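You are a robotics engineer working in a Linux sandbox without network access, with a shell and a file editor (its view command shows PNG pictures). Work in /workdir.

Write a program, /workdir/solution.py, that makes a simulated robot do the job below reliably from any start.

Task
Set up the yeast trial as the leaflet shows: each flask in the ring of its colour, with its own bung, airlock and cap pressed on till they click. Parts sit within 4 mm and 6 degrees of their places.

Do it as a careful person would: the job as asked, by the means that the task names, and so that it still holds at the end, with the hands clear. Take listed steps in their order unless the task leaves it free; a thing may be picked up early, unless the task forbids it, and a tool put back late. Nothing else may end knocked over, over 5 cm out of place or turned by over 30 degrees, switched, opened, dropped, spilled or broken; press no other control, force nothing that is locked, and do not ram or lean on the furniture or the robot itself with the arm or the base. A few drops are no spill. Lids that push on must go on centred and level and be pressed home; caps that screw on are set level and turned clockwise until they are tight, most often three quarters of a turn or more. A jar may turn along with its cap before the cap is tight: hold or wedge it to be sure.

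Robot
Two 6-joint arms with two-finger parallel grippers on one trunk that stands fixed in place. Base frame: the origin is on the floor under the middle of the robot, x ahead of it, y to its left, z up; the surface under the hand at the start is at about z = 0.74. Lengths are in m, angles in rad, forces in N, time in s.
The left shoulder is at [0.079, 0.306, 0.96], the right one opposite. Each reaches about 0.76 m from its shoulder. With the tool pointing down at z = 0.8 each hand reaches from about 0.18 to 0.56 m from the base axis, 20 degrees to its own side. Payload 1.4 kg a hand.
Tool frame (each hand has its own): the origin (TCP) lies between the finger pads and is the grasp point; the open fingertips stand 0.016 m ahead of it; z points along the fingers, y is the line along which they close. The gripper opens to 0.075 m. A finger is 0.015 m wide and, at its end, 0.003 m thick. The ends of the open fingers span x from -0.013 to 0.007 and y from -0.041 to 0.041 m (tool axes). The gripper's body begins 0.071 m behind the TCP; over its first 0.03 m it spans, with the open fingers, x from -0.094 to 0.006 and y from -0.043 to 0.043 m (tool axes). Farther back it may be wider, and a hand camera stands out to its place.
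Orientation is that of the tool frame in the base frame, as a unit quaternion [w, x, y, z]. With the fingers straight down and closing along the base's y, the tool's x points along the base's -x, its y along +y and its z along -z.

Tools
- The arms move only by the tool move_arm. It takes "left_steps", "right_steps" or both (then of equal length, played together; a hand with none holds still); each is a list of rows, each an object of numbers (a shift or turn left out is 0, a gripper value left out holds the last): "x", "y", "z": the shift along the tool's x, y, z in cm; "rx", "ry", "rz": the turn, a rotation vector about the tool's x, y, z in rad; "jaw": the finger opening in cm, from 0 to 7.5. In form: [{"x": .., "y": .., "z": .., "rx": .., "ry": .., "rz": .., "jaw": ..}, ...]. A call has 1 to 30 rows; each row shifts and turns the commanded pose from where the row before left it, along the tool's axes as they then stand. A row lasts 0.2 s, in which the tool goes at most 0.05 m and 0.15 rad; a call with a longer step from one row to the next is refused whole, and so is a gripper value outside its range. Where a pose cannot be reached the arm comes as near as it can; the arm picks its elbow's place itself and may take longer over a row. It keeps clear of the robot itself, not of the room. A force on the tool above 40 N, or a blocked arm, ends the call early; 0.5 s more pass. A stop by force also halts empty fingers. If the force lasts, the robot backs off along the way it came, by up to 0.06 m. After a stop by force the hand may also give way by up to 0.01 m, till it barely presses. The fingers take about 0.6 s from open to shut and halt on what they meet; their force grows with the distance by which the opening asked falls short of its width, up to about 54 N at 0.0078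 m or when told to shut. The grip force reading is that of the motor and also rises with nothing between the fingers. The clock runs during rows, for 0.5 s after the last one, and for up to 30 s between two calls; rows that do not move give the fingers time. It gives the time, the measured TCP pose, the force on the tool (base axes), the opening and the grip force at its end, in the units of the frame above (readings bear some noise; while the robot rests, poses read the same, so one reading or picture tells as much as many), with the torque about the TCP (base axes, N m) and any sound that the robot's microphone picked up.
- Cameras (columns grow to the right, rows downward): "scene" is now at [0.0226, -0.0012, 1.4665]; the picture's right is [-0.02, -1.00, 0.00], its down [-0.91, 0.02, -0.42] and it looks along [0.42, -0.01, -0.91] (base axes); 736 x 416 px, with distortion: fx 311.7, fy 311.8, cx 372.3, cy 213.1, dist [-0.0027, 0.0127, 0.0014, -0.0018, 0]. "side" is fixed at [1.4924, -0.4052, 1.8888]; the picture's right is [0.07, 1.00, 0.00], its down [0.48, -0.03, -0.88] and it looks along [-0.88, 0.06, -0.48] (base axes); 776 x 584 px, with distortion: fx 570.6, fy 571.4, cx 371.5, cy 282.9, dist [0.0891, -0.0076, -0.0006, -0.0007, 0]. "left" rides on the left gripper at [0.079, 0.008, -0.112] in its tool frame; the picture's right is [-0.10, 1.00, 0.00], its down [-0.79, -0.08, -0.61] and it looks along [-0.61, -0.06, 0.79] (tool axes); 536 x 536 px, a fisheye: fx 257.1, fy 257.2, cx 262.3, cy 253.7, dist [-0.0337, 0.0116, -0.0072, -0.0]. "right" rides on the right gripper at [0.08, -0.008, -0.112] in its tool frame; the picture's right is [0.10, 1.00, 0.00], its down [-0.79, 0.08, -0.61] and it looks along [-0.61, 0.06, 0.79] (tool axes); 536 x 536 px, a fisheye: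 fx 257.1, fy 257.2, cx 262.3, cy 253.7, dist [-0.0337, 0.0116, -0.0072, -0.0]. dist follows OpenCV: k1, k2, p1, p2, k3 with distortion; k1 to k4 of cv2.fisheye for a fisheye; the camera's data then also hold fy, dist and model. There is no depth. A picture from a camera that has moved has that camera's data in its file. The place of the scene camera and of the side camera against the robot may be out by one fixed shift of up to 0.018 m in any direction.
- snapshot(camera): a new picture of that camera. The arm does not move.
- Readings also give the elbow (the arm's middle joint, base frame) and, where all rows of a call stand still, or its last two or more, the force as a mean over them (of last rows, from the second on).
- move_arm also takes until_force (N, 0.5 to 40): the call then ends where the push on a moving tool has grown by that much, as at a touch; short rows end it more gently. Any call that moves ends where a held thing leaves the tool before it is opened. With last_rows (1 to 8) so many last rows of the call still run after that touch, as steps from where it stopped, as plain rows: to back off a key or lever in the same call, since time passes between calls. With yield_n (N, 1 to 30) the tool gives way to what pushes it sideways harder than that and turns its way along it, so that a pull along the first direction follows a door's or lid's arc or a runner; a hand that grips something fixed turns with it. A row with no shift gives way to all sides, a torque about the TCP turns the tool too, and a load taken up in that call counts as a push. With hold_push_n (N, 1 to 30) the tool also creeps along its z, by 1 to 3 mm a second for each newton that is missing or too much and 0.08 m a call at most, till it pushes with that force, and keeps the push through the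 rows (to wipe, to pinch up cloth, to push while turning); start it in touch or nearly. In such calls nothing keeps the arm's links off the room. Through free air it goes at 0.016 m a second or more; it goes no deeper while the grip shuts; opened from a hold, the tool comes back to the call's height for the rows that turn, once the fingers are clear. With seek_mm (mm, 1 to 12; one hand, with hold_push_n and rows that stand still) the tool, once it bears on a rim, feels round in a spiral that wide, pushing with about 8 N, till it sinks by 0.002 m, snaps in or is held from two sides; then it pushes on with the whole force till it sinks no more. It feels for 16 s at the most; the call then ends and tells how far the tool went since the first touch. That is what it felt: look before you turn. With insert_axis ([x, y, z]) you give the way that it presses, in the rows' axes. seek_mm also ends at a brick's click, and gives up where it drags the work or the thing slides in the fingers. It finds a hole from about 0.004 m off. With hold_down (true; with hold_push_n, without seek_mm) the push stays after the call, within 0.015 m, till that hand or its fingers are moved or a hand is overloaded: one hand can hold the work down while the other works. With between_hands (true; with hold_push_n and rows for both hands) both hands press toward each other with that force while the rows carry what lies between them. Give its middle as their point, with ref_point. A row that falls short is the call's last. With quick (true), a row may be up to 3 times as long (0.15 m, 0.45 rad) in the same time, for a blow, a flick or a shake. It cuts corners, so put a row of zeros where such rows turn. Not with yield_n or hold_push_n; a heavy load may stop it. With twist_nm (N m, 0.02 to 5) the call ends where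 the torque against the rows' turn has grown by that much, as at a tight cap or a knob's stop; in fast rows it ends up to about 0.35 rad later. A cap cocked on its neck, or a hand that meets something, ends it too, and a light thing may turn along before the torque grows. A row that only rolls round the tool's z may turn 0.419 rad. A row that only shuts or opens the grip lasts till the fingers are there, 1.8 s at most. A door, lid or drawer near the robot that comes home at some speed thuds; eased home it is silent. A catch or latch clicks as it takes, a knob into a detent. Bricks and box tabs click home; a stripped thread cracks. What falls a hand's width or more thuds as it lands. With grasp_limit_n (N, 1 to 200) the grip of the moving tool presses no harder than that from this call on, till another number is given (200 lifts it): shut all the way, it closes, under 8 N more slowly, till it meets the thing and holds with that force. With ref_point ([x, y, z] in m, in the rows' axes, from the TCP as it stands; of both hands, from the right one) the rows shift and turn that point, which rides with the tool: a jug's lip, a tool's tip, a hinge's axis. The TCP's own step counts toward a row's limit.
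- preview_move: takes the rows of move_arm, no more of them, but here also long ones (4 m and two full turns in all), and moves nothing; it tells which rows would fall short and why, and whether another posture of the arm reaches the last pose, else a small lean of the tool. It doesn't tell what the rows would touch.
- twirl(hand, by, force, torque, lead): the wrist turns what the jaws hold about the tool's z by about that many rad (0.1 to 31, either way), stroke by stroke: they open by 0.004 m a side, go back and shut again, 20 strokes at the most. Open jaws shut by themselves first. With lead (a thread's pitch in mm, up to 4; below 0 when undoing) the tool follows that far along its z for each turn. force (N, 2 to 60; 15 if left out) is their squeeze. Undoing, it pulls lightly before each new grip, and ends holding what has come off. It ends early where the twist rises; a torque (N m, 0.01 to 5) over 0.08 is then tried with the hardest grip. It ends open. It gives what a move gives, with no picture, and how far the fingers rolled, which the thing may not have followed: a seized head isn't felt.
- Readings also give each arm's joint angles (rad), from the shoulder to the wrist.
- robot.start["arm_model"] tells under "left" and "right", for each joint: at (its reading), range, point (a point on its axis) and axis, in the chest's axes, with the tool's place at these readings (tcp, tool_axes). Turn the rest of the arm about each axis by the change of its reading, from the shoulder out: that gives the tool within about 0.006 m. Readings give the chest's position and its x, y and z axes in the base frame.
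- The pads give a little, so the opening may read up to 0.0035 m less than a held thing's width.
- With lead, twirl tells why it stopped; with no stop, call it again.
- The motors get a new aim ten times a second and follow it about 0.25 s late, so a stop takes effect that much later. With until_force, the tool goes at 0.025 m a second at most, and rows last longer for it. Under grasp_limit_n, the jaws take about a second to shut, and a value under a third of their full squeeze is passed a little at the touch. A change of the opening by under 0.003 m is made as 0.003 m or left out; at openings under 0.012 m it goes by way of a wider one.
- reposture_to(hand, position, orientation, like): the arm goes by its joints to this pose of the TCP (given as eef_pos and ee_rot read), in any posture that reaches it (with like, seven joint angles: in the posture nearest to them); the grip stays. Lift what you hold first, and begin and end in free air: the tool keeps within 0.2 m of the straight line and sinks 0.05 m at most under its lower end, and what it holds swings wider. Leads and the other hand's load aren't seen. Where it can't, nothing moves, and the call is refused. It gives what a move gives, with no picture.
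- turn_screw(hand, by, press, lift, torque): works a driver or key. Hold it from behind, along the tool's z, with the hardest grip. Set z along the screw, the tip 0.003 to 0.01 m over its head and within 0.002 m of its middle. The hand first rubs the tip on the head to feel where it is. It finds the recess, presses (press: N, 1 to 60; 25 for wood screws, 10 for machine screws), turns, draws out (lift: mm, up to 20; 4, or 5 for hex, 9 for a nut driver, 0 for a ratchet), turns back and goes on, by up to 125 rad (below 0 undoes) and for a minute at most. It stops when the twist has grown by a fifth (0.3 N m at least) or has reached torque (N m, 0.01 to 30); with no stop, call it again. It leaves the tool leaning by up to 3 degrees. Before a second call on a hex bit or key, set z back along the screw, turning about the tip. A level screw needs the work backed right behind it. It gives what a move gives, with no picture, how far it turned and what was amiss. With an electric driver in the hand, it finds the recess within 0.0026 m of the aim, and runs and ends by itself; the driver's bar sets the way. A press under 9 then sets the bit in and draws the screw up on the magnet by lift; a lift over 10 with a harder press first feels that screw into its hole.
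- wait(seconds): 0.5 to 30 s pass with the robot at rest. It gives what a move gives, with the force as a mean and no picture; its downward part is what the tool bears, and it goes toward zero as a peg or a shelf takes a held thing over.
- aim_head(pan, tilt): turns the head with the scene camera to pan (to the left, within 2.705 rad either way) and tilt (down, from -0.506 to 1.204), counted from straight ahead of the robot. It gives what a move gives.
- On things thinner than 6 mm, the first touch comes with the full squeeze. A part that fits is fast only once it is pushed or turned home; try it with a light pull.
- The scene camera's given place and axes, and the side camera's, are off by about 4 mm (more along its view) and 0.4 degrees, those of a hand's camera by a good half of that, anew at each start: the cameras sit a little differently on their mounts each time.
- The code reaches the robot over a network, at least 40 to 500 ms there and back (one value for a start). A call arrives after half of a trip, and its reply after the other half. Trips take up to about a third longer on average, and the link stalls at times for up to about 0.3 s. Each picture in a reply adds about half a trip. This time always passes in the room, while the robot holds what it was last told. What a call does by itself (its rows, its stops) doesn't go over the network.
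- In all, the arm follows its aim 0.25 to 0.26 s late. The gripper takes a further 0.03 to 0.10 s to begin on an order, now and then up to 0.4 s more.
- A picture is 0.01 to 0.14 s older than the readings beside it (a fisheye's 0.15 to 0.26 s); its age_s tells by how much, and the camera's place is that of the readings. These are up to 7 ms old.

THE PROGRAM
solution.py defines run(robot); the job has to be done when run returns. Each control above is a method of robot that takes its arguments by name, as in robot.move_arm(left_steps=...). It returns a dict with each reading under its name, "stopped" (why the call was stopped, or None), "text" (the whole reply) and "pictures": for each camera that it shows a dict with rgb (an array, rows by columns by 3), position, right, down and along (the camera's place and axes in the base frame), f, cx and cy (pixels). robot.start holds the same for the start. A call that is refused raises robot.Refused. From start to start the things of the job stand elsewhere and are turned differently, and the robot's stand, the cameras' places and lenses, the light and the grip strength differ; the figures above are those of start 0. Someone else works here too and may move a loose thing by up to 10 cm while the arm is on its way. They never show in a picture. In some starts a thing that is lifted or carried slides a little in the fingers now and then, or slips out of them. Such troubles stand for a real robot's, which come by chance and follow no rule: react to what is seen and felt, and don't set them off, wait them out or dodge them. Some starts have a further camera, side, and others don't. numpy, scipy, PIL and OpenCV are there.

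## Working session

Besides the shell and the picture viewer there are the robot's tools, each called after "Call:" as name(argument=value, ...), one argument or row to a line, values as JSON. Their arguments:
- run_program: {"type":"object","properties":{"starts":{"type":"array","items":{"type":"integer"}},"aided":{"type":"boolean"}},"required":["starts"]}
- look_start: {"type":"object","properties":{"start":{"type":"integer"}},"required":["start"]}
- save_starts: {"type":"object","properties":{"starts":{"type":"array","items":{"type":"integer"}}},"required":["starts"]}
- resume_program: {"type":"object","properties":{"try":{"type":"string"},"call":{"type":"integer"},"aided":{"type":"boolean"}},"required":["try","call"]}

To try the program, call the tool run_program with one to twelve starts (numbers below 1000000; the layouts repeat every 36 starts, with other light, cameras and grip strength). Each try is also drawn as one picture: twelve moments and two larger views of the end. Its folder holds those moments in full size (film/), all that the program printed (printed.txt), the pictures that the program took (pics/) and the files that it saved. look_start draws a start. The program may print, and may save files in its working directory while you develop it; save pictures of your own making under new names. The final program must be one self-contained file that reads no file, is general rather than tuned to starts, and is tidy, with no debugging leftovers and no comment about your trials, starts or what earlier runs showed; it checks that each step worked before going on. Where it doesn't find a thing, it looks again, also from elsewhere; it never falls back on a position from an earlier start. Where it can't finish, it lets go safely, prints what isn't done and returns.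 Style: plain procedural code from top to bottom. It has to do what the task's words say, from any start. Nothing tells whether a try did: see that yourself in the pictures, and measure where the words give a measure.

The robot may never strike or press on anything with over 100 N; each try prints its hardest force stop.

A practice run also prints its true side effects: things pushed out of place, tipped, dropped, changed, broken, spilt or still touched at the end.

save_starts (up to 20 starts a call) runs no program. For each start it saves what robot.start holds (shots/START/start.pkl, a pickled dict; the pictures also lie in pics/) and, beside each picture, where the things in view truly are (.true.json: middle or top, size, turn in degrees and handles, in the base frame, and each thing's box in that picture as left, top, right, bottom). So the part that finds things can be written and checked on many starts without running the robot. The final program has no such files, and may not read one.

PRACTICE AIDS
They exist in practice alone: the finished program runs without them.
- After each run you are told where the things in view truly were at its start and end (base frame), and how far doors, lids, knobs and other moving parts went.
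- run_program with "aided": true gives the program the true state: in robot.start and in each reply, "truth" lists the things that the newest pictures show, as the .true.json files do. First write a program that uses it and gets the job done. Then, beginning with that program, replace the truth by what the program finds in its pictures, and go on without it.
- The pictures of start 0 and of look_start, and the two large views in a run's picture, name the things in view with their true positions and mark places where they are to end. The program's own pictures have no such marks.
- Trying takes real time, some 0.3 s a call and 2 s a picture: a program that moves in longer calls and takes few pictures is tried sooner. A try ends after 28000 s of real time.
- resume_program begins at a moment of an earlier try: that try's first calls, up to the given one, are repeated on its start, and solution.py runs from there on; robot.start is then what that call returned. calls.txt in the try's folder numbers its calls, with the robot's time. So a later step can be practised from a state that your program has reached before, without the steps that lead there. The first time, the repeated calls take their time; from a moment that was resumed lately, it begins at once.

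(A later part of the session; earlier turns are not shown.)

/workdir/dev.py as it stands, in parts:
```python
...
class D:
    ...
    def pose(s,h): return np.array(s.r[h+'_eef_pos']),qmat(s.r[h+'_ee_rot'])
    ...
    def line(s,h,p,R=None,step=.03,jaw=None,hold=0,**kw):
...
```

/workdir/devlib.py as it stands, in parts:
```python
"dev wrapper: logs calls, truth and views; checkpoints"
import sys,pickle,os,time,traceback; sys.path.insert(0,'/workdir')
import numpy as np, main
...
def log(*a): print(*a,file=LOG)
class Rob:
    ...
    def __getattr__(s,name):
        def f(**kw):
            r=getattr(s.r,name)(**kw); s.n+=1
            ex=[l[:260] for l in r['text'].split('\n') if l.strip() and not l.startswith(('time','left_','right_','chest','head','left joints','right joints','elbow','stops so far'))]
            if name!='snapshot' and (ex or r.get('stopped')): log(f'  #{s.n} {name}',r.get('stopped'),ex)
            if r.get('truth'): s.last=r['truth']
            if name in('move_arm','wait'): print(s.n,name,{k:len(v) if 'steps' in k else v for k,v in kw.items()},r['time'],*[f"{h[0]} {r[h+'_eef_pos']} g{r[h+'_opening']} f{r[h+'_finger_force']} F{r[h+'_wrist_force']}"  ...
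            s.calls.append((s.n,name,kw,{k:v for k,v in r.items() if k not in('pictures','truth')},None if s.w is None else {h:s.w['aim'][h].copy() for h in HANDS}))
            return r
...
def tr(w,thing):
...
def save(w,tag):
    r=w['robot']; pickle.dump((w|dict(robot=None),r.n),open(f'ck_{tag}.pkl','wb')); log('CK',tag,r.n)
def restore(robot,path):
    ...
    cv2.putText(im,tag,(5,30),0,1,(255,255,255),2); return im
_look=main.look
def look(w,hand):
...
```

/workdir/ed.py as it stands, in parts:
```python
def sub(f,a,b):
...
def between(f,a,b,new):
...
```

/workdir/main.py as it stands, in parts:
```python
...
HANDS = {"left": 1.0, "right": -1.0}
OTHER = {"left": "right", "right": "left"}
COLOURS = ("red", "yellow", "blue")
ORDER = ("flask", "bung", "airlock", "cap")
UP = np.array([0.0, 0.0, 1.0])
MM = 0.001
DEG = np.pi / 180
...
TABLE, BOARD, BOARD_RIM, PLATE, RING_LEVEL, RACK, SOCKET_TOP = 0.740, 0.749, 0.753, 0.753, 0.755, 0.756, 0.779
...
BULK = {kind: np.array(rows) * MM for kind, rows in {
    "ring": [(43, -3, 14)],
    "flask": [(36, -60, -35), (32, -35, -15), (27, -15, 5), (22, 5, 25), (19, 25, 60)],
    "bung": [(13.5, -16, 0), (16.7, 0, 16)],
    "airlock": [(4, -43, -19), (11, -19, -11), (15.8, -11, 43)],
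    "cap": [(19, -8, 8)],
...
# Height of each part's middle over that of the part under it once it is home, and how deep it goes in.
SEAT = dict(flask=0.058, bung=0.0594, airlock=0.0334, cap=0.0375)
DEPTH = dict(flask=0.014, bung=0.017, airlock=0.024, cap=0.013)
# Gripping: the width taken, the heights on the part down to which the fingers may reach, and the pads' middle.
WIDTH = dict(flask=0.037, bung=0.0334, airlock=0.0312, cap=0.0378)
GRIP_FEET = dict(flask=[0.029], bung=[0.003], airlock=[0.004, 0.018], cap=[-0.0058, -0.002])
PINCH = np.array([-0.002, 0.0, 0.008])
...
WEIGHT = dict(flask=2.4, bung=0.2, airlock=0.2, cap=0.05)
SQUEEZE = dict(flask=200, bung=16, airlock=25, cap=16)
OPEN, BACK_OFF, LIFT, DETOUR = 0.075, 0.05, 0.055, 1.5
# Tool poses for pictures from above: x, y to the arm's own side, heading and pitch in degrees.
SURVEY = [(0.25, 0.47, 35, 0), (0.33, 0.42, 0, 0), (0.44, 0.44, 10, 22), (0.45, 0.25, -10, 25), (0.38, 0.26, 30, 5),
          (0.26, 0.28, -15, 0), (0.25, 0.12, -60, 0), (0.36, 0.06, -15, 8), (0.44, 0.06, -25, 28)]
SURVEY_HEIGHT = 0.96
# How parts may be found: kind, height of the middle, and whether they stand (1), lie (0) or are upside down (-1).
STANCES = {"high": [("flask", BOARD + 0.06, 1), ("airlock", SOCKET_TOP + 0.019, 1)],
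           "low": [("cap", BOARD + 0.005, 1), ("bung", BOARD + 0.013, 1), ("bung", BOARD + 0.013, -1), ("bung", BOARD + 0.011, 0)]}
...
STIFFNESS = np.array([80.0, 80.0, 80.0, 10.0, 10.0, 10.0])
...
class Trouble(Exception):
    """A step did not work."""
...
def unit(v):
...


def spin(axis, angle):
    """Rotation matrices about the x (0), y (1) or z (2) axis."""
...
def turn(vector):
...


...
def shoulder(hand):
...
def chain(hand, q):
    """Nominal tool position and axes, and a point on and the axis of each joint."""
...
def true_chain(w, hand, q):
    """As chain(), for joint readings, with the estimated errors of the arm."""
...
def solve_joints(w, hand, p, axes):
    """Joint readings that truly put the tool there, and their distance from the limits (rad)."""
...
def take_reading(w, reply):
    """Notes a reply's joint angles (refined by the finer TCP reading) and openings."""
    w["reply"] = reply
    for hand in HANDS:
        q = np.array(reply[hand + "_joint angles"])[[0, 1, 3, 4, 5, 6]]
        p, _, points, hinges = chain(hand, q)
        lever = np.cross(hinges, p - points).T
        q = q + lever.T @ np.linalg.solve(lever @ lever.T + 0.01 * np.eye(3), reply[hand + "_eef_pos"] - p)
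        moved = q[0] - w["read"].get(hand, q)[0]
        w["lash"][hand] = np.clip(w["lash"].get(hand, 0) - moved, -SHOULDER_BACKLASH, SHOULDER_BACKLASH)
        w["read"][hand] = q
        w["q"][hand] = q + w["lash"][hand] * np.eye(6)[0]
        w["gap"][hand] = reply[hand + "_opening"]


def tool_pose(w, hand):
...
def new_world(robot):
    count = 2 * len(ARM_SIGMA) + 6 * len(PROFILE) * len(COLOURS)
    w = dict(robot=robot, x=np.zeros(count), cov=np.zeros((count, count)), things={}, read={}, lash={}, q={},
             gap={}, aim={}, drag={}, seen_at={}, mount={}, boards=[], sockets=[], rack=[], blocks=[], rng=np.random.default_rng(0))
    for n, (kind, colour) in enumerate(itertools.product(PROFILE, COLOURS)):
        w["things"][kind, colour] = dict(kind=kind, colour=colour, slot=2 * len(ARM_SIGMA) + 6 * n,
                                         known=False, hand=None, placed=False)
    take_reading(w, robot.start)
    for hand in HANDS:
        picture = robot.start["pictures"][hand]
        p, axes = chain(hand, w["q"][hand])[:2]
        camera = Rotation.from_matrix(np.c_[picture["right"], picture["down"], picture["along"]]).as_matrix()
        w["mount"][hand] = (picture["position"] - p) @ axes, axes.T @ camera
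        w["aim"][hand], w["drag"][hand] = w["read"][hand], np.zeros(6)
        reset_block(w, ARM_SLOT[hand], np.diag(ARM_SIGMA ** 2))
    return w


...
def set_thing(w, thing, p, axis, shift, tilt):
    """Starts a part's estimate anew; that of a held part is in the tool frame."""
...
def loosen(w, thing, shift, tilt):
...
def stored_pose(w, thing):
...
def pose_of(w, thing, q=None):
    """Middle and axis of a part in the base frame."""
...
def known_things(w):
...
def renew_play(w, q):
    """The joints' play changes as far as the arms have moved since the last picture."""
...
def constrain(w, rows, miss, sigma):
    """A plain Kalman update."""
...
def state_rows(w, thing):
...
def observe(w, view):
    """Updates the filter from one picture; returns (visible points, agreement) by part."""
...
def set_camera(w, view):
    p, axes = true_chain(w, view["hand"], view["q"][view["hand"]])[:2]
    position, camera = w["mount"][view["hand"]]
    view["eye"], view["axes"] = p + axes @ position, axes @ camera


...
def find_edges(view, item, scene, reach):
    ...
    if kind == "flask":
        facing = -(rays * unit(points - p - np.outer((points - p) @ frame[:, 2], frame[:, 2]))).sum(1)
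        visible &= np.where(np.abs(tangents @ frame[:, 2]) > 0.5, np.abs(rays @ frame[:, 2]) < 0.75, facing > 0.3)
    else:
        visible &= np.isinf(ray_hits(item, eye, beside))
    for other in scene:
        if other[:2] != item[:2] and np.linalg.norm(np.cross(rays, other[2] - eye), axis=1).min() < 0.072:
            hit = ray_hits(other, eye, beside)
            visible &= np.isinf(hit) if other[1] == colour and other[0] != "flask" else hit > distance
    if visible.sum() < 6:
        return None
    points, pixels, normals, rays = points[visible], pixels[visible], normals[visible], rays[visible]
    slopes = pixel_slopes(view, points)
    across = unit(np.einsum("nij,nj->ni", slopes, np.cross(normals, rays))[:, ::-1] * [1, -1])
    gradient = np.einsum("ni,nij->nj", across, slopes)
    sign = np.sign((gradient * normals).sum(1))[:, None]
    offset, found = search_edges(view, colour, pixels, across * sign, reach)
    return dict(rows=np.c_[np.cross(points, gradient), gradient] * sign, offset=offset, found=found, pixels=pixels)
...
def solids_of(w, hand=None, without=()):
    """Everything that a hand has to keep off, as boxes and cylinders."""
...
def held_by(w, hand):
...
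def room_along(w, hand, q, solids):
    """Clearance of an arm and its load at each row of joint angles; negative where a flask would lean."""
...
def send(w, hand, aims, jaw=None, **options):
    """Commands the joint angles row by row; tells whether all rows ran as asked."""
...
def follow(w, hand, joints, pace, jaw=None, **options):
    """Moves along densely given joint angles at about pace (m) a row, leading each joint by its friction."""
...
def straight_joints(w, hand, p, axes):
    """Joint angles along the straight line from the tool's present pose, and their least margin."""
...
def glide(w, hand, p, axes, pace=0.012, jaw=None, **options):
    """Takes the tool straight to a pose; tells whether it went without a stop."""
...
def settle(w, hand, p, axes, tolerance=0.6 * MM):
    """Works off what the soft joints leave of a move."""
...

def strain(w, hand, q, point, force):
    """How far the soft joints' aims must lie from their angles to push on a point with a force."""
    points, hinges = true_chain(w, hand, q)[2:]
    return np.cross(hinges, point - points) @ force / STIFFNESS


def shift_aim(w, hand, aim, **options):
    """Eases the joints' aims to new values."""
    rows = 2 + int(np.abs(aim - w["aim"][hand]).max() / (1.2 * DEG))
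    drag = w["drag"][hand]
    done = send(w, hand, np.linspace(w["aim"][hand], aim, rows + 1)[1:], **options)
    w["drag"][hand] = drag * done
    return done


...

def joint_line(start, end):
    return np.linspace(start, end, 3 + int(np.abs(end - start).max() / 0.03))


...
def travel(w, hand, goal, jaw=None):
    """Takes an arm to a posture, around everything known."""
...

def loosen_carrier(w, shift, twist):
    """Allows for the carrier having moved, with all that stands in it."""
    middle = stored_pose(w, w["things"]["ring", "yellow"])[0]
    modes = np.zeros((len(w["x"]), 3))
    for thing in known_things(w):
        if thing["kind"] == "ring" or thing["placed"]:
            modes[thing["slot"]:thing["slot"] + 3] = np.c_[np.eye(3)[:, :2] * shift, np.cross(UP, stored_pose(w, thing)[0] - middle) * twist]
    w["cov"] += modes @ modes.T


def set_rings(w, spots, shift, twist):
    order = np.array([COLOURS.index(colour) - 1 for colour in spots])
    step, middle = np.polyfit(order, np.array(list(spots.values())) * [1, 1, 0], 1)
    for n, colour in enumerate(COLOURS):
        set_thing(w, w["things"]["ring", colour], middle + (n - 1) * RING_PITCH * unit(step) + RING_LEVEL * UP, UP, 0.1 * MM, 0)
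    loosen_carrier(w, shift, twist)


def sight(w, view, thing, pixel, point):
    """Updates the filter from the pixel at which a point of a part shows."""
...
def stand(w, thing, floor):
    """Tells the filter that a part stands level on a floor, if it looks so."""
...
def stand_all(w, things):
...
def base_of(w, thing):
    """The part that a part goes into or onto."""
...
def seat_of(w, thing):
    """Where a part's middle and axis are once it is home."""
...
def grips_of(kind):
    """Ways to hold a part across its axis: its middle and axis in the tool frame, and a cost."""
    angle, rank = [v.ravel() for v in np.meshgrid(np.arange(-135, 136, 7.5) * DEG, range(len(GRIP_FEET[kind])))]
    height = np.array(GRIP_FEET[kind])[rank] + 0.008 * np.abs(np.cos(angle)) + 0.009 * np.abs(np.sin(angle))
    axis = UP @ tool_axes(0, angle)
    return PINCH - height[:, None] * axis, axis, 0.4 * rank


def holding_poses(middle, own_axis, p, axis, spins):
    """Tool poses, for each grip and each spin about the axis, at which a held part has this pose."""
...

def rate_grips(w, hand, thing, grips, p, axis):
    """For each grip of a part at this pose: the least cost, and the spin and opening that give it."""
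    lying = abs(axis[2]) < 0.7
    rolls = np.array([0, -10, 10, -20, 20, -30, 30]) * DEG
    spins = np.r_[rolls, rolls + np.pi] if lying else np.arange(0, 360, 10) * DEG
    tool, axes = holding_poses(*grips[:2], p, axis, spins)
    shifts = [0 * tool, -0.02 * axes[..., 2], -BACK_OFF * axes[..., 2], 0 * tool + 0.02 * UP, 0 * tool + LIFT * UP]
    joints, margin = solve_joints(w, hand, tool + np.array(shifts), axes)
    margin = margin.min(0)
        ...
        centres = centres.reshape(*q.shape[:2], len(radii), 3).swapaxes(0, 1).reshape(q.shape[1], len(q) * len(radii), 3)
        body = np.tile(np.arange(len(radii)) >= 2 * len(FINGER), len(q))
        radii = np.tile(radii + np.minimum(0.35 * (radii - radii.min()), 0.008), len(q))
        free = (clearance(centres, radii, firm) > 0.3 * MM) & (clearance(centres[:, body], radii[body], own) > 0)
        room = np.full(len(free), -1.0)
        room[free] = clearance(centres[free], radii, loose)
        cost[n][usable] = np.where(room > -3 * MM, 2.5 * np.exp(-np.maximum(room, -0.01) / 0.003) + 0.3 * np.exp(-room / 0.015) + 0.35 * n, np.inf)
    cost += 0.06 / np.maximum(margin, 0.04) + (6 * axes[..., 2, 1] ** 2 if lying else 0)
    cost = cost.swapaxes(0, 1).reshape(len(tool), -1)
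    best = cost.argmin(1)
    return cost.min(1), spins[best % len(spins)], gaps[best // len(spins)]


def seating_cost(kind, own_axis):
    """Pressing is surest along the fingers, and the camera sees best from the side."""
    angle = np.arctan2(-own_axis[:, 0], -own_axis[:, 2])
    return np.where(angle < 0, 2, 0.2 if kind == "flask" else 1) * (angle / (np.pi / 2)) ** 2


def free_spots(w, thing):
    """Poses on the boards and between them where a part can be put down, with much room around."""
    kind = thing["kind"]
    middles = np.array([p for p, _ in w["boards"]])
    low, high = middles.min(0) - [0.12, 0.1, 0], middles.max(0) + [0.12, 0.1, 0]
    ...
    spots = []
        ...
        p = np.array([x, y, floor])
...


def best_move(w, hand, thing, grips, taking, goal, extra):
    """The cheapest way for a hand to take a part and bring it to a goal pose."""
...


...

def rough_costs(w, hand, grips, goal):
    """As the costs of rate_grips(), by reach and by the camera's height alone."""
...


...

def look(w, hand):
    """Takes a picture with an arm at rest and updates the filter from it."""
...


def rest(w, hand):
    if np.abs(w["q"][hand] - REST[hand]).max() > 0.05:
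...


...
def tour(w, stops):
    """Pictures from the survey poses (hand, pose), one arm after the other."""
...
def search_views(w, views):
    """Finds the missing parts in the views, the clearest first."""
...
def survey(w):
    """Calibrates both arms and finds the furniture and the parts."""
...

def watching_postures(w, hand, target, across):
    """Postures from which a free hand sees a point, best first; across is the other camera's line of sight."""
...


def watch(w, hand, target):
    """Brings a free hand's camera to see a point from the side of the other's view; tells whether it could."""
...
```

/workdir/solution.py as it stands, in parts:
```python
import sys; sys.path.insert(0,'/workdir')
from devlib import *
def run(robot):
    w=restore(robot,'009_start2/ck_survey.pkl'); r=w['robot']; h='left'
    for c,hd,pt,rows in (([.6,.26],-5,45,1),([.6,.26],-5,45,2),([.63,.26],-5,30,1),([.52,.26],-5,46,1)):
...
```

```bash
cd /workdir
python - <<'EOF'
import sys; sys.path.insert(0,'/workdir')
from ed import *
sub('a_head.py','SEAT = dict(flask=0.058, bung=0.0594, airlock=0.0334, cap=0.0375)\nDEPTH = dict(flask=0.014, bung=0.017, airlock=0.024, cap=0.013)','SEAT = dict(flask=0.0585, bung=0.0588, airlock=0.0342, cap=0.0393)\nDEPTH = dict(flask=0.016, bung=0.017, airlock=0.024, cap=0.012)')
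sub('a_head.py','WIDTH = dict(flask=0.037, bung=0.0334, airlock=0.0312, cap=0.0378)','WIDTH = dict(flask=0.037, bung=0.0334, airlock=0.032, cap=0.0395)')
sub('a_head.py','SQUEEZE = dict(flask=200, bung=16, airlock=25, cap=16)\n','''SQUEEZE = dict(flask=200, bung=15, airlock=30, cap=22)
# Pressing: the grip, the steps of the push (N), and the most that the arm may give (m per N).
PRESS_SQUEEZE, PUSHES, MOST_GIVE = 34, (3, 6, 9, 12, 14, 16, 18, 20, 22, 24, 26), 0.0095
''')
sub('b_kin.py','''    w["reply"] = reply
''','''    w["reply"] = reply
    w["clicks"] += any(line.startswith("heard") and ("snap" in line or "click" in line) for line in reply["text"].splitlines())
''')
sub('b_kin.py',"joint angles (refined by the finer TCP reading) and openings.","joint angles (refined by the finer TCP reading), openings and clicks.")
sub('c_filter.py','rng=np.random.default_rng(0))','clicks=0,\n             rng=np.random.default_rng(0))')
sub('c_filter.py','known=False, hand=None, placed=False)','known=False, hand=None, placed=False, home=False, doubted=False, failures=0)')
sub('d_pic.py','else hit > distance\n','else hit > distance + 0.02 * (other[1] == colour and kind == "bung")\n')
between('f_find.py','def loosen_carrier','def set_rings','''def riders(w):
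    """The rings and all that stands in them."""
    return [thing for thing in known_things(w) if thing["kind"] == "ring" or thing["placed"]]


def loosen_carrier(w, shift, twist):
    """Allows for the carrier having moved, and each flask within its ring."""
    middle = stored_pose(w, w["things"]["ring", "yellow"])[0]
    modes = np.zeros((len(w["x"]), 9))
    for thing in riders(w):
        rows, own = slice(thing["slot"], thing["slot"] + 3), 3 + 2 * COLOURS.index(thing["colour"])
        modes[rows, :3] = np.c_[np.eye(3)[:, :2] * shift, np.cross(UP, stored_pose(w, thing)[0] - middle) * twist]
        modes[rows, own:own + 2] = np.eye(3)[:, :2] * min(shift, 1.5 * MM) * thing["placed"]
    w["cov"] += modes @ modes.T


''')
between('e_move.py','def shift_aim','def joint_line','''def shift_aim(w, hand, aim):
    """Eases the joints' aims to new values while the hand bears on something."""
    rows, drag = 2 + int(np.abs(aim - w["aim"][hand]).max() / (1.2 * DEG)), w["drag"][hand]
    done = send(w, hand, np.linspace(w["aim"][hand], aim, rows + 1)[1:])
    if not w["reply"]["stopped"]:
        w["aim"][hand], w["drag"][hand] = aim, drag
    return done


def relax(w, hand):
    """Takes all strain off the joints, so that the hand does not spring when it lets go."""
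    shift_aim(w, hand, w["read"][hand])
    w["drag"][hand] = np.zeros(6)


def set_jaw(w, hand, gap, **options):
    send(w, hand, np.tile(w["aim"][hand], (4, 1)), gap, **options)


''')
between('e_move.py','def strain','def shift_aim','''def levers(w, hand, q, point):
    """How a point that rides with the hand moves with each joint."""
    points, hinges = true_chain(w, hand, q)[2:]
    return np.cross(hinges, point - points)


def strain(w, hand, q, point):
    """How far the soft joints' aims must lie from their angles to push down on a point with 1 N."""
    return -levers(w, hand, q, point)[..., 2] / STIFFNESS


def give(w, hand, q, point):
    """How far that strain takes the commanded pose from the point."""
    return np.linalg.norm((strain(w, hand, q, point)[..., None] * levers(w, hand, q, point)).sum(-2), axis=-1)


''')
sub('g_plan.py','def rate_grips(w, hand, thing, grips, p, axis):','def rate_grips(w, hand, thing, grips, p, axis, pressing=False):')
sub('g_plan.py','''    cost = cost.swapaxes(0, 1)''','''    if pressing:
        softness = give(w, hand, joints[0], p) / MOST_GIVE
        cost += 0.7 * softness ** 2 + (softness > 0.97) * (5 if thing["placed"] else 0.4)
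    cost = cost.swapaxes(0, 1)''')
between('g_plan.py','def seating_cost','def free_spots','''def rate_seating(w, hand, thing, grips):
    """As rate_grips() for a part's seat; the camera sees the part best from the side."""
    cost, spins, gaps = rate_grips(w, hand, thing, grips, *seat_of(w, thing), thing["kind"] != "flask")
    angle = np.arctan2(-grips[1][:, 0], -grips[1][:, 2])
    return cost + np.where(angle < 0, 1, 0.2) * (angle / (np.pi / 2)) ** 2, spins, gaps


''')
between('g_plan.py','def best_move','def rough_costs','''def best_move(hand, thing, grips, taking, onward, goal):
    """The cheapest way for a hand to take a part, given the cost of going on with each grip."""
    cost = taking[0] + grips[2] + onward
    k = cost.argmin()
    return dict(cost=cost[k], hand=hand, thing=thing, grip=[g[k:k + 1] for g in grips], spin=taking[1][k], gap=taking[2][k], goal=goal)


def rate_some(w, hand, thing, grips, goal, others):
    """The costs of rate_grips(), worked out only for the grips whose other costs are finite."""
    keep, cost = np.isfinite(others), np.full(len(others), np.inf)
    cost[keep] = rate_grips(w, hand, thing, [g[keep] for g in grips], *goal)[0]
    return cost


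def plan_move(w, thing):
    """The next move of a part: to its seat, or else to a spot from which that can be done."""
    grips = grips_of(thing["kind"])
    grips[2] += w["rng"].uniform(0, 0.5 * thing["failures"], len(grips[2]))
    taking = {hand: rate_grips(w, hand, thing, grips, *pose_of(w, thing), thing["placed"]) for hand in HANDS}
    seating = {hand: rate_seating(w, hand, thing, grips)[0] * (not thing["placed"] or 0.1) for hand in HANDS}
    best = min((best_move(hand, thing, grips, taking[hand], seating[hand], None) for hand in HANDS), key=lambda move: move["cost"])
    floor_cost = DETOUR + min(t[0].min() for t in taking.values()) + min(s.min() for s in seating.values())
    if best["cost"] < floor_cost + 1 or thing["placed"] or not np.isfinite(floor_cost):
        return best
    routes = []
    for goal in free_spots(w, thing):
        costs = {hand: rough_costs(w, hand, grips, goal) for hand in HANDS}
        first, second = [min(HANDS, key=lambda hand: (costs[hand] + known[hand]).min()) for known in ({h: taking[h][0] for h in HANDS}, seating)]
        routes.append(((costs[first] + taking[first][0]).min() + (costs[second] + seating[second]).min(), first, second, goal))
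    for rough, first, second, goal in sorted(routes, key=lambda route: route[0] + w["rng"].uniform(0, 0.15))[:12]:
        if rough + DETOUR < best["cost"] - 0.2:
            onward = DETOUR + (rate_some(w, second, thing, grips, goal, seating[second]) + seating[second]).min()
            onward += rate_some(w, first, thing, grips, goal, taking[first][0])
            best = min(best, best_move(first, thing, grips, taking[first], onward, goal), key=lambda move: move["cost"])
    return best


''')
sub('g_plan.py','return PINCH - height[:, None] * axis, axis, 0.4 * rank','return [PINCH - height[:, None] * axis, axis, 0.4 * rank]')
between('h_look.py','def look(','def rest(','''def allow_shift(w, things):
    """Widens the estimates of parts that may have slid or been nudged."""
    if any(thing["kind"] == "ring" or thing["placed"] for thing in things):
        loosen_carrier(w, 4 * MM, 1.5 * DEG)
    for thing in things:
        if thing["kind"] != "ring" and not thing["home"]:
            loosen(w, thing, 4 * MM, (1 if thing["kind"] == "flask" else 4) * DEG)


def look(w, hand, *wanted):
    """Takes a picture at rest and updates the filter; the wanted parts must be where they were thought to be."""
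    take_reading(w, w["robot"].wait(seconds=0.5))
    view = take_view(w, hand)
    renew_play(w, view["q"])
    before = w["x"].copy(), w["cov"].copy()
    fits = observe(w, view)
    poor = [key for key, (count, share) in fits.items() if count >= 15 and share < 0.6 and any(w["things"][key] is thing for thing in wanted)]
    if poor:
        first = w["x"], w["cov"]
        w["x"], w["cov"] = before
        allow_shift(w, [w["things"][key] for key in poor])
        again = observe(w, view)
        if any(again.get(key, (0, 0))[1] > max(0.55, fits[key][1] + 0.25) for key in poor):
            fits = again
        else:
            w["x"], w["cov"] = first
            set_camera(w, view)
    view["fits"] = fits
    for key, (count, share) in fits.items():
        if count >= 25 and (share < 0.15 or share > 0.6):
            w["things"][key]["doubted"] = share < 0.15
    for thing in wanted:
        if thing["doubted"]:
            raise Trouble("the %(colour)s %(kind)s is not where it was" % thing)
    return view


''')
between('h_look.py','def watching_postures','    position, camera','''def drop_absent(w, views):
    """Forgets the loose parts that the views do not show at their places."""
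    sums = {}
    for view in views:
        for key, (count, share) in observe(w, view).items():
            sums[key] = sums.get(key, 0) + count * np.array([1, share])
    for key, (count, agreeing) in sums.items():
        thing = w["things"][key]
        if count >= 40:
            thing["doubted"] = False
            if agreeing < 0.4 * count and not (thing["kind"] == "ring" or thing["home"] or thing["hand"]):
                thing["known"] = thing["placed"] = False


def search(w):
    """Looks again for the parts that are lost or in doubt: first where they were, then everywhere."""
    lost = [thing for thing in w["things"].values() if thing["doubted"] or not thing["known"]]
    last = np.array([stored_pose(w, thing)[0][:2] for thing in lost])
    stops = sorted(itertools.product(HANDS, SURVEY), key=lambda s: np.linalg.norm(last - np.multiply(s[1][:2], [1, HANDS[s[0]]]), axis=1).min())
    others = [(hand, pose + w["rng"].uniform(-1, 1, 4) * [0.04, 0.05, 25, 8]) for hand, pose in stops]
    views = []
    for batch in (stops[:5], stops[5:], others):
        new = tour(w, sorted(batch, key=lambda stop: -stop[1][1]))
        drop_absent(w, new)
        views += new
        stand_all(w, [thing for thing in search_views(w, views) if thing["kind"] != "airlock"])
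        if all(thing["known"] for thing in w["things"].values()):
            break
    for thing in lost:
        thing["doubted"] = False


def watching_postures(w, hand, target, across):
    """Postures from which a free hand sees a point, best first; across is the other camera's line of sight."""
''')
EOF
cat > src/i_act.py <<'EOF'
# ---------------------------------------------------------------- handling

def must(done, what):
    if not done:
        raise Trouble(what)


def grip_pose(w, move):
    tool, axes = holding_poses(*move["grip"][:2], *pose_of(w, move["thing"]), np.array([move["spin"]]))
    return tool[0, 0], axes[0, 0]


def holds(w, thing):
    return w["gap"][thing["hand"]] > 0.6 * WIDTH[thing["kind"]]


def grasp(w, move):
    """Closes in on a part, looking on the way, and takes hold of it."""
    hand, thing = move["hand"], move["thing"]
    planned = pose_of(w, thing)
    rest(w, OTHER[hand])
    set_jaw(w, hand, move["gap"])
    tool, axes = grip_pose(w, move)
    travel(w, hand, solve_joints(w, hand, tool - BACK_OFF * axes[:, 2], axes)[0])
    for back, after in ((BACK_OFF, 0.025), (0.025, 0.002), (0.002, 0)):
        look(w, hand, thing)
        p, axis = pose_of(w, thing)
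        must(np.linalg.norm(p - planned[0]) < 0.007 and axis @ planned[1] > np.cos(12 * DEG), "the part has shifted")
        tool, axes = grip_pose(w, move)
        must(glide(w, hand, tool - after * axes[:, 2], axes, 0.008), "the hand met something")
    settle(w, hand, tool, axes, 1.2 * MM)
    must(np.linalg.norm(tool_pose(w, hand)[0] - tool) < 0.005, "the hand did not get to the part")
    set_jaw(w, hand, 0.0, grasp_limit_n=SQUEEZE[thing["kind"]])
    take_reading(w, w["robot"].wait(seconds=0.8))
    must(abs(w["gap"][hand] - WIDTH[thing["kind"]] + 0.002) < 0.005, "the fingers missed the part")
    tool, axes = tool_pose(w, hand)
    doubt = np.sqrt(np.trace(state_rows(w, thing)[3:] @ w["cov"] @ state_rows(w, thing)[3:].T))
    set_thing(w, thing, (p - tool) @ axes * [1, 0, 1], unit(axis @ axes * [1, 0, 1]), np.array([1.2, 0.7, 1.2]) * MM, doubt + 0.4 * DEG)
    thing.update(hand=hand, origin=(p, axis), gap=move["gap"], placed=False)


def lift(w, thing):
    hand = thing["hand"]
    shift_aim(w, hand, w["aim"][hand] - WEIGHT[thing["kind"]] * strain(w, hand, w["q"][hand], pose_of(w, thing)[0]))
    tool, axes = tool_pose(w, hand)
    must(glide(w, hand, tool + LIFT * UP, axes, 0.01) and holds(w, thing), "the part did not come up")
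    look(w, hand, thing)


def carrying_pose(w, thing, p, axis):
    """The tool pose nearest to the present one at which the held part has this pose."""
    now_p, now_axis = pose_of(w, thing)
    tool, axes = tool_pose(w, thing["hand"])
    swing = turn(np.cross(now_axis, axis))
    return p + swing @ (tool - now_p), swing @ axes


def move_part(w, thing, p, axis, pace):
    must(glide(w, thing["hand"], *carrying_pose(w, thing, p, axis), pace) and holds(w, thing), "the part was not carried there")


def carry(w, thing, goal):
    """Brings a held part over a goal pose, or over its seat."""
    hand, grip = thing["hand"], [v[None] for v in stored_pose(w, thing)]
    cost, spins, gaps = rate_grips(w, hand, thing, grip, *goal) if goal else rate_seating(w, hand, thing, grip)
    must(np.isfinite(cost[0]), "the grip does not reach")
    tool, axes = holding_poses(*grip, *(goal or seat_of(w, thing)), spins)
    travel(w, hand, solve_joints(w, hand, tool[0, 0] + LIFT * UP, axes[0, 0])[0])
    must(holds(w, thing), "the part slipped out")
    thing["gap"] = gaps[0]


def lag(w, hand):
    """How far the tool is above its commanded pose."""
    return np.diff(chain(hand, np.array([w["aim"][hand], w["read"][hand]]))[0][:, 2])[0]


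def lower(w, thing, p, axis):
    """Lets a part down along the plumb line through p till it bears on something; gives its height over p."""
    free = lag(w, thing["hand"])
    for _ in range(16):
        height = pose_of(w, thing)[0][2] - p[2]
        if lag(w, thing["hand"]) - free > 0.009 or height < -0.006:
            break
        move_part(w, thing, p + (height - 0.004) * UP, axis, 0.003)
    return height


def release(w, thing):
    """Opens the hand without strain and draws it back."""
    hand = thing["hand"]
    relax(w, hand)
    p, axis = pose_of(w, thing)
    set_jaw(w, hand, thing["gap"])
    thing["hand"] = None
    set_thing(w, thing, p, axis, 2 * MM, 2 * DEG)
    tool, axes = tool_pose(w, hand)
    glide(w, hand, tool - BACK_OFF * axes[:, 2], axes)


def put_down(w, thing, goal):
    hand = thing["hand"]
    carry(w, thing, goal)
    move_part(w, thing, goal[0] + 0.008 * UP, goal[1], 0.008)
    lower(w, thing, *goal)
    release(w, thing)
    look(w, hand, thing)


def line_up(w, thing, height, offset):
    """Holds a part over its seat, with its lower end on the seat's axis."""
    foot = BULK[thing["kind"]][0, 1]
    for _ in range(5):
        (p, axis), (seat, upright) = pose_of(w, thing), seat_of(w, thing)
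        miss = p + foot * axis - (seat + foot * upright + height * UP + offset)
        if np.linalg.norm(miss[:2]) < 0.7 * MM and abs(miss[2]) < 0.003 and axis @ upright > np.cos(DEG):
            break
        move_part(w, thing, seat + height * UP + offset, upright, 0.006)


def insert(w, thing):
    """Sets a held part into its seat as far as it goes freely, watched by both cameras; gives the cameras."""
    hand, kind, base = thing["hand"], thing["kind"], base_of(w, thing)
    carry(w, thing, None)
    loosen_carrier(w, 0.7 * MM, 0.2 * DEG)
    look(w, hand, thing, base)
    seat, axis = seat_of(w, thing)
    move_part(w, thing, seat + (DEPTH[kind] + 0.014) * UP, axis, 0.008)
    watched = watch(w, OTHER[hand], seat + max(BULK[kind][0, 1] + DEPTH[kind], -0.02) * UP)
    cameras = [OTHER[hand], hand] if watched else [hand]
    for attempt in range(5):
        offset = 0.0015 * np.sqrt(attempt) * spin(2, 2.4 * attempt)[:, 0]
        for camera in cameras:
            look(w, camera, thing, base)
        line_up(w, thing, DEPTH[kind] + 0.006, offset)
        look(w, cameras[0], thing, base)
        line_up(w, thing, DEPTH[kind] + 0.005, offset)
        seat, axis = seat_of(w, thing)
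        height = lower(w, thing, seat + offset, axis)
        if -0.006 < height < (0.005 if kind == "flask" else DEPTH[kind] - 0.005):
            return cameras
        p, axis = pose_of(w, thing)
        move_part(w, thing, p * [1, 1, 0] + (seat[2] + DEPTH[kind] + 0.018) * UP, axis, 0.006)
        allow_shift(w, [thing, base])
    raise Trouble("the %(colour)s %(kind)s does not go in" % thing)


def press(w, thing):
    """Pushes a held part straight down, harder step by step, till it clicks; tells whether it did."""
    hand, clicks = thing["hand"], w["clicks"]
    relax(w, hand)
    set_jaw(w, hand, 0.0, grasp_limit_n=PRESS_SQUEEZE)
    seat = np.r_[pose_of(w, thing)[0][:2], seat_of(w, thing)[0][2]]
    home = solve_joints(w, hand, *carrying_pose(w, thing, seat, UP))[0] + w["read"][hand] - w["q"][hand]
    for push in PUSHES:
        went = shift_aim(w, hand, home + push * strain(w, hand, home, seat))
        miss = pose_of(w, thing)[0] - seat
        if w["clicks"] > clicks or not went or max(np.linalg.norm(miss[:2]), -miss[2]) > 0.005 + 0.0004 * push:
            break
    if not w["reply"]["stopped"]:
        shift_aim(w, hand, w["read"][hand] + 0.2 * (w["aim"][hand] - w["read"][hand]))
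    relax(w, hand)
    return w["clicks"] > clicks


def tie_to_seat(w, thing):
    """Tells the filter that a part is home: a flask level on the plate, any other part in line with the one below."""
    if thing["kind"] == "flask":
        return stand(w, thing, PLATE)
    base = state_rows(w, base_of(w, thing))
    rows = (state_rows(w, thing) - base - SEAT[thing["kind"]] * np.eye(6, k=3) @ base)[:5]
    miss = np.concatenate(seat_of(w, thing)) - np.concatenate(pose_of(w, thing))
    return constrain(w, rows, miss[:5], np.r_[0.3 * MM, 0.3 * MM, 0.6 * MM, 0.3 * DEG, 0.3 * DEG])


def carry_out(w, move):
    """Does one planned move, and notes how far the part has got."""
    hand, thing = move["hand"], move["thing"]
    cameras, in_place = [hand], thing["placed"]
    grasp(w, move)
    if not in_place:
        lift(w, thing)
        if move["goal"]:
            return put_down(w, thing, move["goal"])
        cameras = insert(w, thing)
    firm = in_place or give(w, hand, w["q"][hand], pose_of(w, thing)[0]) < MOST_GIVE
    clicked = thing["kind"] != "flask" and firm and press(w, thing)
    release(w, thing)
    thing.update(placed=True, home=clicked)
    loosen_carrier(w, 1.5 * MM, 0.3 * DEG)
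    if clicked:
        tie_to_seat(w, thing)
    for camera in cameras:
        look(w, camera, thing, base_of(w, thing))
    (p, axis), seat = pose_of(w, thing), seat_of(w, thing)[0]
    height, aside = p[2] - seat[2], np.linalg.norm((p - seat)[:2])
    if thing["kind"] == "flask":
        thing["placed"] = thing["home"] = abs(height) < 0.003 and aside < 0.0055 and axis[2] > np.cos(4 * DEG)
        must(thing["home"], "the flask is not in its ring")
        tie_to_seat(w, thing)
    elif not clicked:
        thing["placed"] = aside < 0.006 and height < DEPTH[thing["kind"]] - 0.003 and axis[2] > np.cos(12 * DEG)
        must(thing["placed"] and not firm, "the %(colour)s %(kind)s did not click" % thing)
    return None


# ---------------------------------------------------------------- the job

def draw_off(w, hand):
    """Takes a hand a little way off, in the direction with the most room."""
    tool, axes = tool_pose(w, hand)
    steps = [0.04 * UP] if held_by(w, hand) else [0.04 * unit(share * UP - (1 - share) * axes[:, 2]) for share in (0, 0.5, 1)]
    ways = [straight_joints(w, hand, tool + step, axes) for step in steps]
    rooms = [room_along(w, hand, joints, solids_of(w, hand)).mean() - (margin < 0) for joints, margin in ways]
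    if max(rooms) > -0.5:
        follow(w, hand, ways[int(np.argmax(rooms))][0], 0.01)


def recover(w):
    """After a step that failed: frees the hands, and puts back what they still hold."""
    for hand in sorted(HANDS, key=lambda hand: held_by(w, hand) is not None):
        thing = held_by(w, hand)
        if thing and not holds(w, thing):
            set_thing(w, thing, *pose_of(w, thing), 0.01, 0.1)
            thing.update(hand=None, known=False)
            relax(w, hand)
        elif not thing and w["gap"][hand] < 0.042:
            relax(w, hand)
            set_jaw(w, hand, w["gap"][hand] + 0.012)
        if room_along(w, hand, w["q"][hand][None], solids_of(w, hand))[0] < 0.02 or thing:
            draw_off(w, hand)
        if held_by(w, hand):
            thing["doubted"] = False
            put_down(w, thing, thing["origin"])
        rest(w, hand)


def next_move(w, waiting):
    """The move to do next: parts that only need pressing, then the far seats before the near ones."""
    side = min(HANDS, key=lambda hand: sum(np.linalg.norm(pose_of(w, thing)[0] - shoulder(hand)) for thing in waiting))
    moves = []
    for rank, thing in enumerate(sorted(waiting, key=lambda t: -np.linalg.norm(seat_of(w, t)[0] - shoulder(side)) - t["placed"])):
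        moves.append((plan_move(w, thing), 1.2 * rank + 0.5 * thing["failures"]))
        if moves[-1][0]["cost"] + moves[-1][1] < 1.2 * rank + 2:
            break
    return min(moves, key=lambda move: move[0]["cost"] + move[1])[0]


def do_stage(w, kind):
    """Brings all three parts of a kind home."""
    for _ in range(MOST_MOVES):
        waiting = [w["things"][kind, colour] for colour in COLOURS if not w["things"][kind, colour]["home"]]
        if not waiting:
            return
        move = None
        try:
            if any(thing["doubted"] for thing in known_things(w)) or not all(thing["known"] for thing in waiting):
                search(w)
            waiting = [thing for thing in waiting if thing["known"]]
            must(waiting, "a %s was not found" % kind)
            move = next_move(w, waiting)
            must(np.isfinite(move["cost"]), "no %s can be taken" % kind)
            carry_out(w, move)
        except Trouble as trouble:
            print("Trying again:", trouble)
            if move:
                move["thing"]["failures"] += 1
            recover(w)
    raise Trouble("too many tries")


def run(robot):
    w = new_world(robot)
    try:
        survey(w)
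        for kind in ORDER:
            do_stage(w, kind)
        for hand in HANDS:
            rest(w, hand)
    except Trouble as trouble:
        print("Stopped:", trouble)
    undone = ["%s %s" % key[::-1] for key in itertools.product(ORDER, COLOURS) if not w["things"][key]["home"]]
    print("Not done: " + ", ".join(undone) if undone else "All three flasks are set up.")
EOF
python - <<'EOF'
import sys; sys.path.insert(0,'/workdir')
from ed import *
sub('a_head.py','SURVEY_HEIGHT = 0.96\n','SURVEY_HEIGHT = 0.96\nMOST_MOVES = 16\n')
s=open('devlib.py').read()
i=s.index('_look=main.look'); 
s=s[:i]+'''_look=main.look; _tv=main.take_view; _ob=main.observe; LAST={}
def take_view(w,hand):
    LAST['v']=_tv(w,hand); return LAST['v']
main.take_view=take_view
def ts(w,t):
    x=tr(w,t); return x and (x['centre'],x['tilt'])
def rel(w,t): return np.r_[(pose_of(w,t)[0]-seat_of(w,t)[0])*1000,(pose_of(w,t)[1]-seat_of(w,t)[1])[:2]/DEG].round(1)
def look(w,hand,*wanted):
    old=[stored_pose(w,t) for t in wanted]
    try: return _look(w,hand,*wanted)
    finally:
        v=LAST['v']; n=w['robot'].n
        if 'fits' in v:
            pickle.dump(({k:x for k,x in v.items() if k in('hand','q','gap','fits')}|dict(picture={k:x for k,x in v['picture'].items() if k!='rgb'},truth=getattr(w['robot'],'last',None),wanted=[(t['kind'],t['colour']) for t in wanted]),cv2.imencode('.png',v['picture']['rgb'])[1],w|dict(robot=None,cov=w['cov'].astype(np.float32))),open(f'v{n:03d}.pkl','wb'))
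            sh=' '.join(f"[{np.linalg.norm(stored_pose(w,t)[0]-o[0])*1000:.1f}mm {np.linalg.norm(stored_pose(w,t)[1]-o[1])/DEG:.1f}d]" for t,o in zip(wanted,old))
            log(f'  look#{n} {hand[0]}',' '.join(f"{k[0][0]}{k[1][0]}{c}/{a:.2f}" for k,(c,a) in v['fits'].items() if c>=25 and a<.3 or any(w['things'][k] is t for t in wanted)),sh,ts(w,wanted[0]) if wanted else '')
main.look=look
def force(w,h):
    r=w['reply']; return np.array(r.get(h+'_mean force',r[h+'_wrist_force']))
def wrap(name,before=None,after=None):
    f=getattr(main,name)
    def g(w,*a,**k):
        if before: before(w,*a,**k)
        r=f(w,*a,**k)
        if after: after(w,r,*a,**k)
        return r
    setattr(main,name,g)
def gam(a): return np.degrees(np.arctan2(-a[0],-a[2]))
def nm(t): return t['colour']+' '+t['kind']
def b_co(w,m):
    save(w,str(w['robot'].n)); t=m['thing']; log(f"== {nm(t)} {m['hand']} gam {gam(m['grip'][1][0]):.0f} cost {m['cost']:.1f} gap {m['gap']*1000:.0f}",'PARK' if m['goal'] else '','PRESSONLY' if t['placed'] else '',f"t={w['reply']['time']}")
wrap('carry_out',b_co,lambda w,r,m:log('  done',m['thing']['home'],rel(w,m['thing']) if not m['goal'] else '',ts(w,m['thing'])))
wrap('grasp',None,lambda w,r,m:log('  grasped',w['gap'][m['hand']],w['reply'][m['hand']+'_finger_force'],((stored_pose(w,m['thing'])[0]-m['grip'][0][0])*1000).round(1)))
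wrap('lower',lambda w,t,p,a:log('  lower from',rel(w,t)),lambda w,r,t,p,a:log(f'  lowered {r*1000:.1f}',rel(w,t)))
def a_press(w,r,t):
    C=[c for c in w['robot'].calls[LAST['n']:]]; h=t['hand']; log('  pressed',r,'Fmax',max(c[3][h+'_wrist_force'][2] for c in C),'calls',len(C),'gap',w['gap'][h],rel(w,t))
def b_press(w,t):
    LAST['n']=len(w['robot'].calls); log('  give',round(give(w,t['hand'],w['q'][t['hand']],pose_of(w,t)[0])*1000,1))
wrap('press',b_press,a_press)
wrap('watch',None,lambda w,r,*a:r or log('  NO WATCH'))
wrap('search',lambda w:log('SEARCH',w['robot'].n,[nm(t) for t in w['things'].values() if t['doubted'] or not t['known']]),lambda w,r:log('  missing',[nm(t) for t in w['things'].values() if not t['known']]))
wrap('survey',None,lambda w,r:log('surveyed; missing',[nm(t) for t in w['things'].values() if not t['known']]))
main.print=lambda *a:log('PRINT',*a)
def dev_run(robot,ck=None):
    try:
        if ck:
            w=restore(robot,ck); nw=main.new_world; main.new_world=lambda r:w; main.survey=lambda w:None; main.run(w['robot'])
        else:
            r=Rob(robot); main.run(r)
    except Exception: log(traceback.format_exc()); print('CRASH')
'''
s=s.replace("ex=[l[:260] for l","ex=[l[:150] for l").replace("log(f'  #{s.n} {name}',r.get('stopped'),ex)","log(f'  #{s.n} {name}',ex)").replace("; log('CK',tag,r.n)","; log('CK',tag)")
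open('devlib.py','w').write(s)
open('solution.py','w').write("import sys; sys.path.insert(0,'/workdir')\nfrom devlib import dev_run\ndef run(robot): dev_run(robot)\n")
EOF
./build.sh; python -m pyflakes main.py 2>/dev/null; OPENBLAS_NUM_THREADS=1 python t4.py 2 2>&1 | tail -3; df -h /workdir | tail -1
```

```text
    grips[2] += w["rng"].uniform(0, 0.5 * thing["failures"], len(grips[2]))
                                          ~~~~~^^^^^^^^^^^^
KeyError: 'failures'
/dev/vda        252G  2.6G   79G   4% /
```

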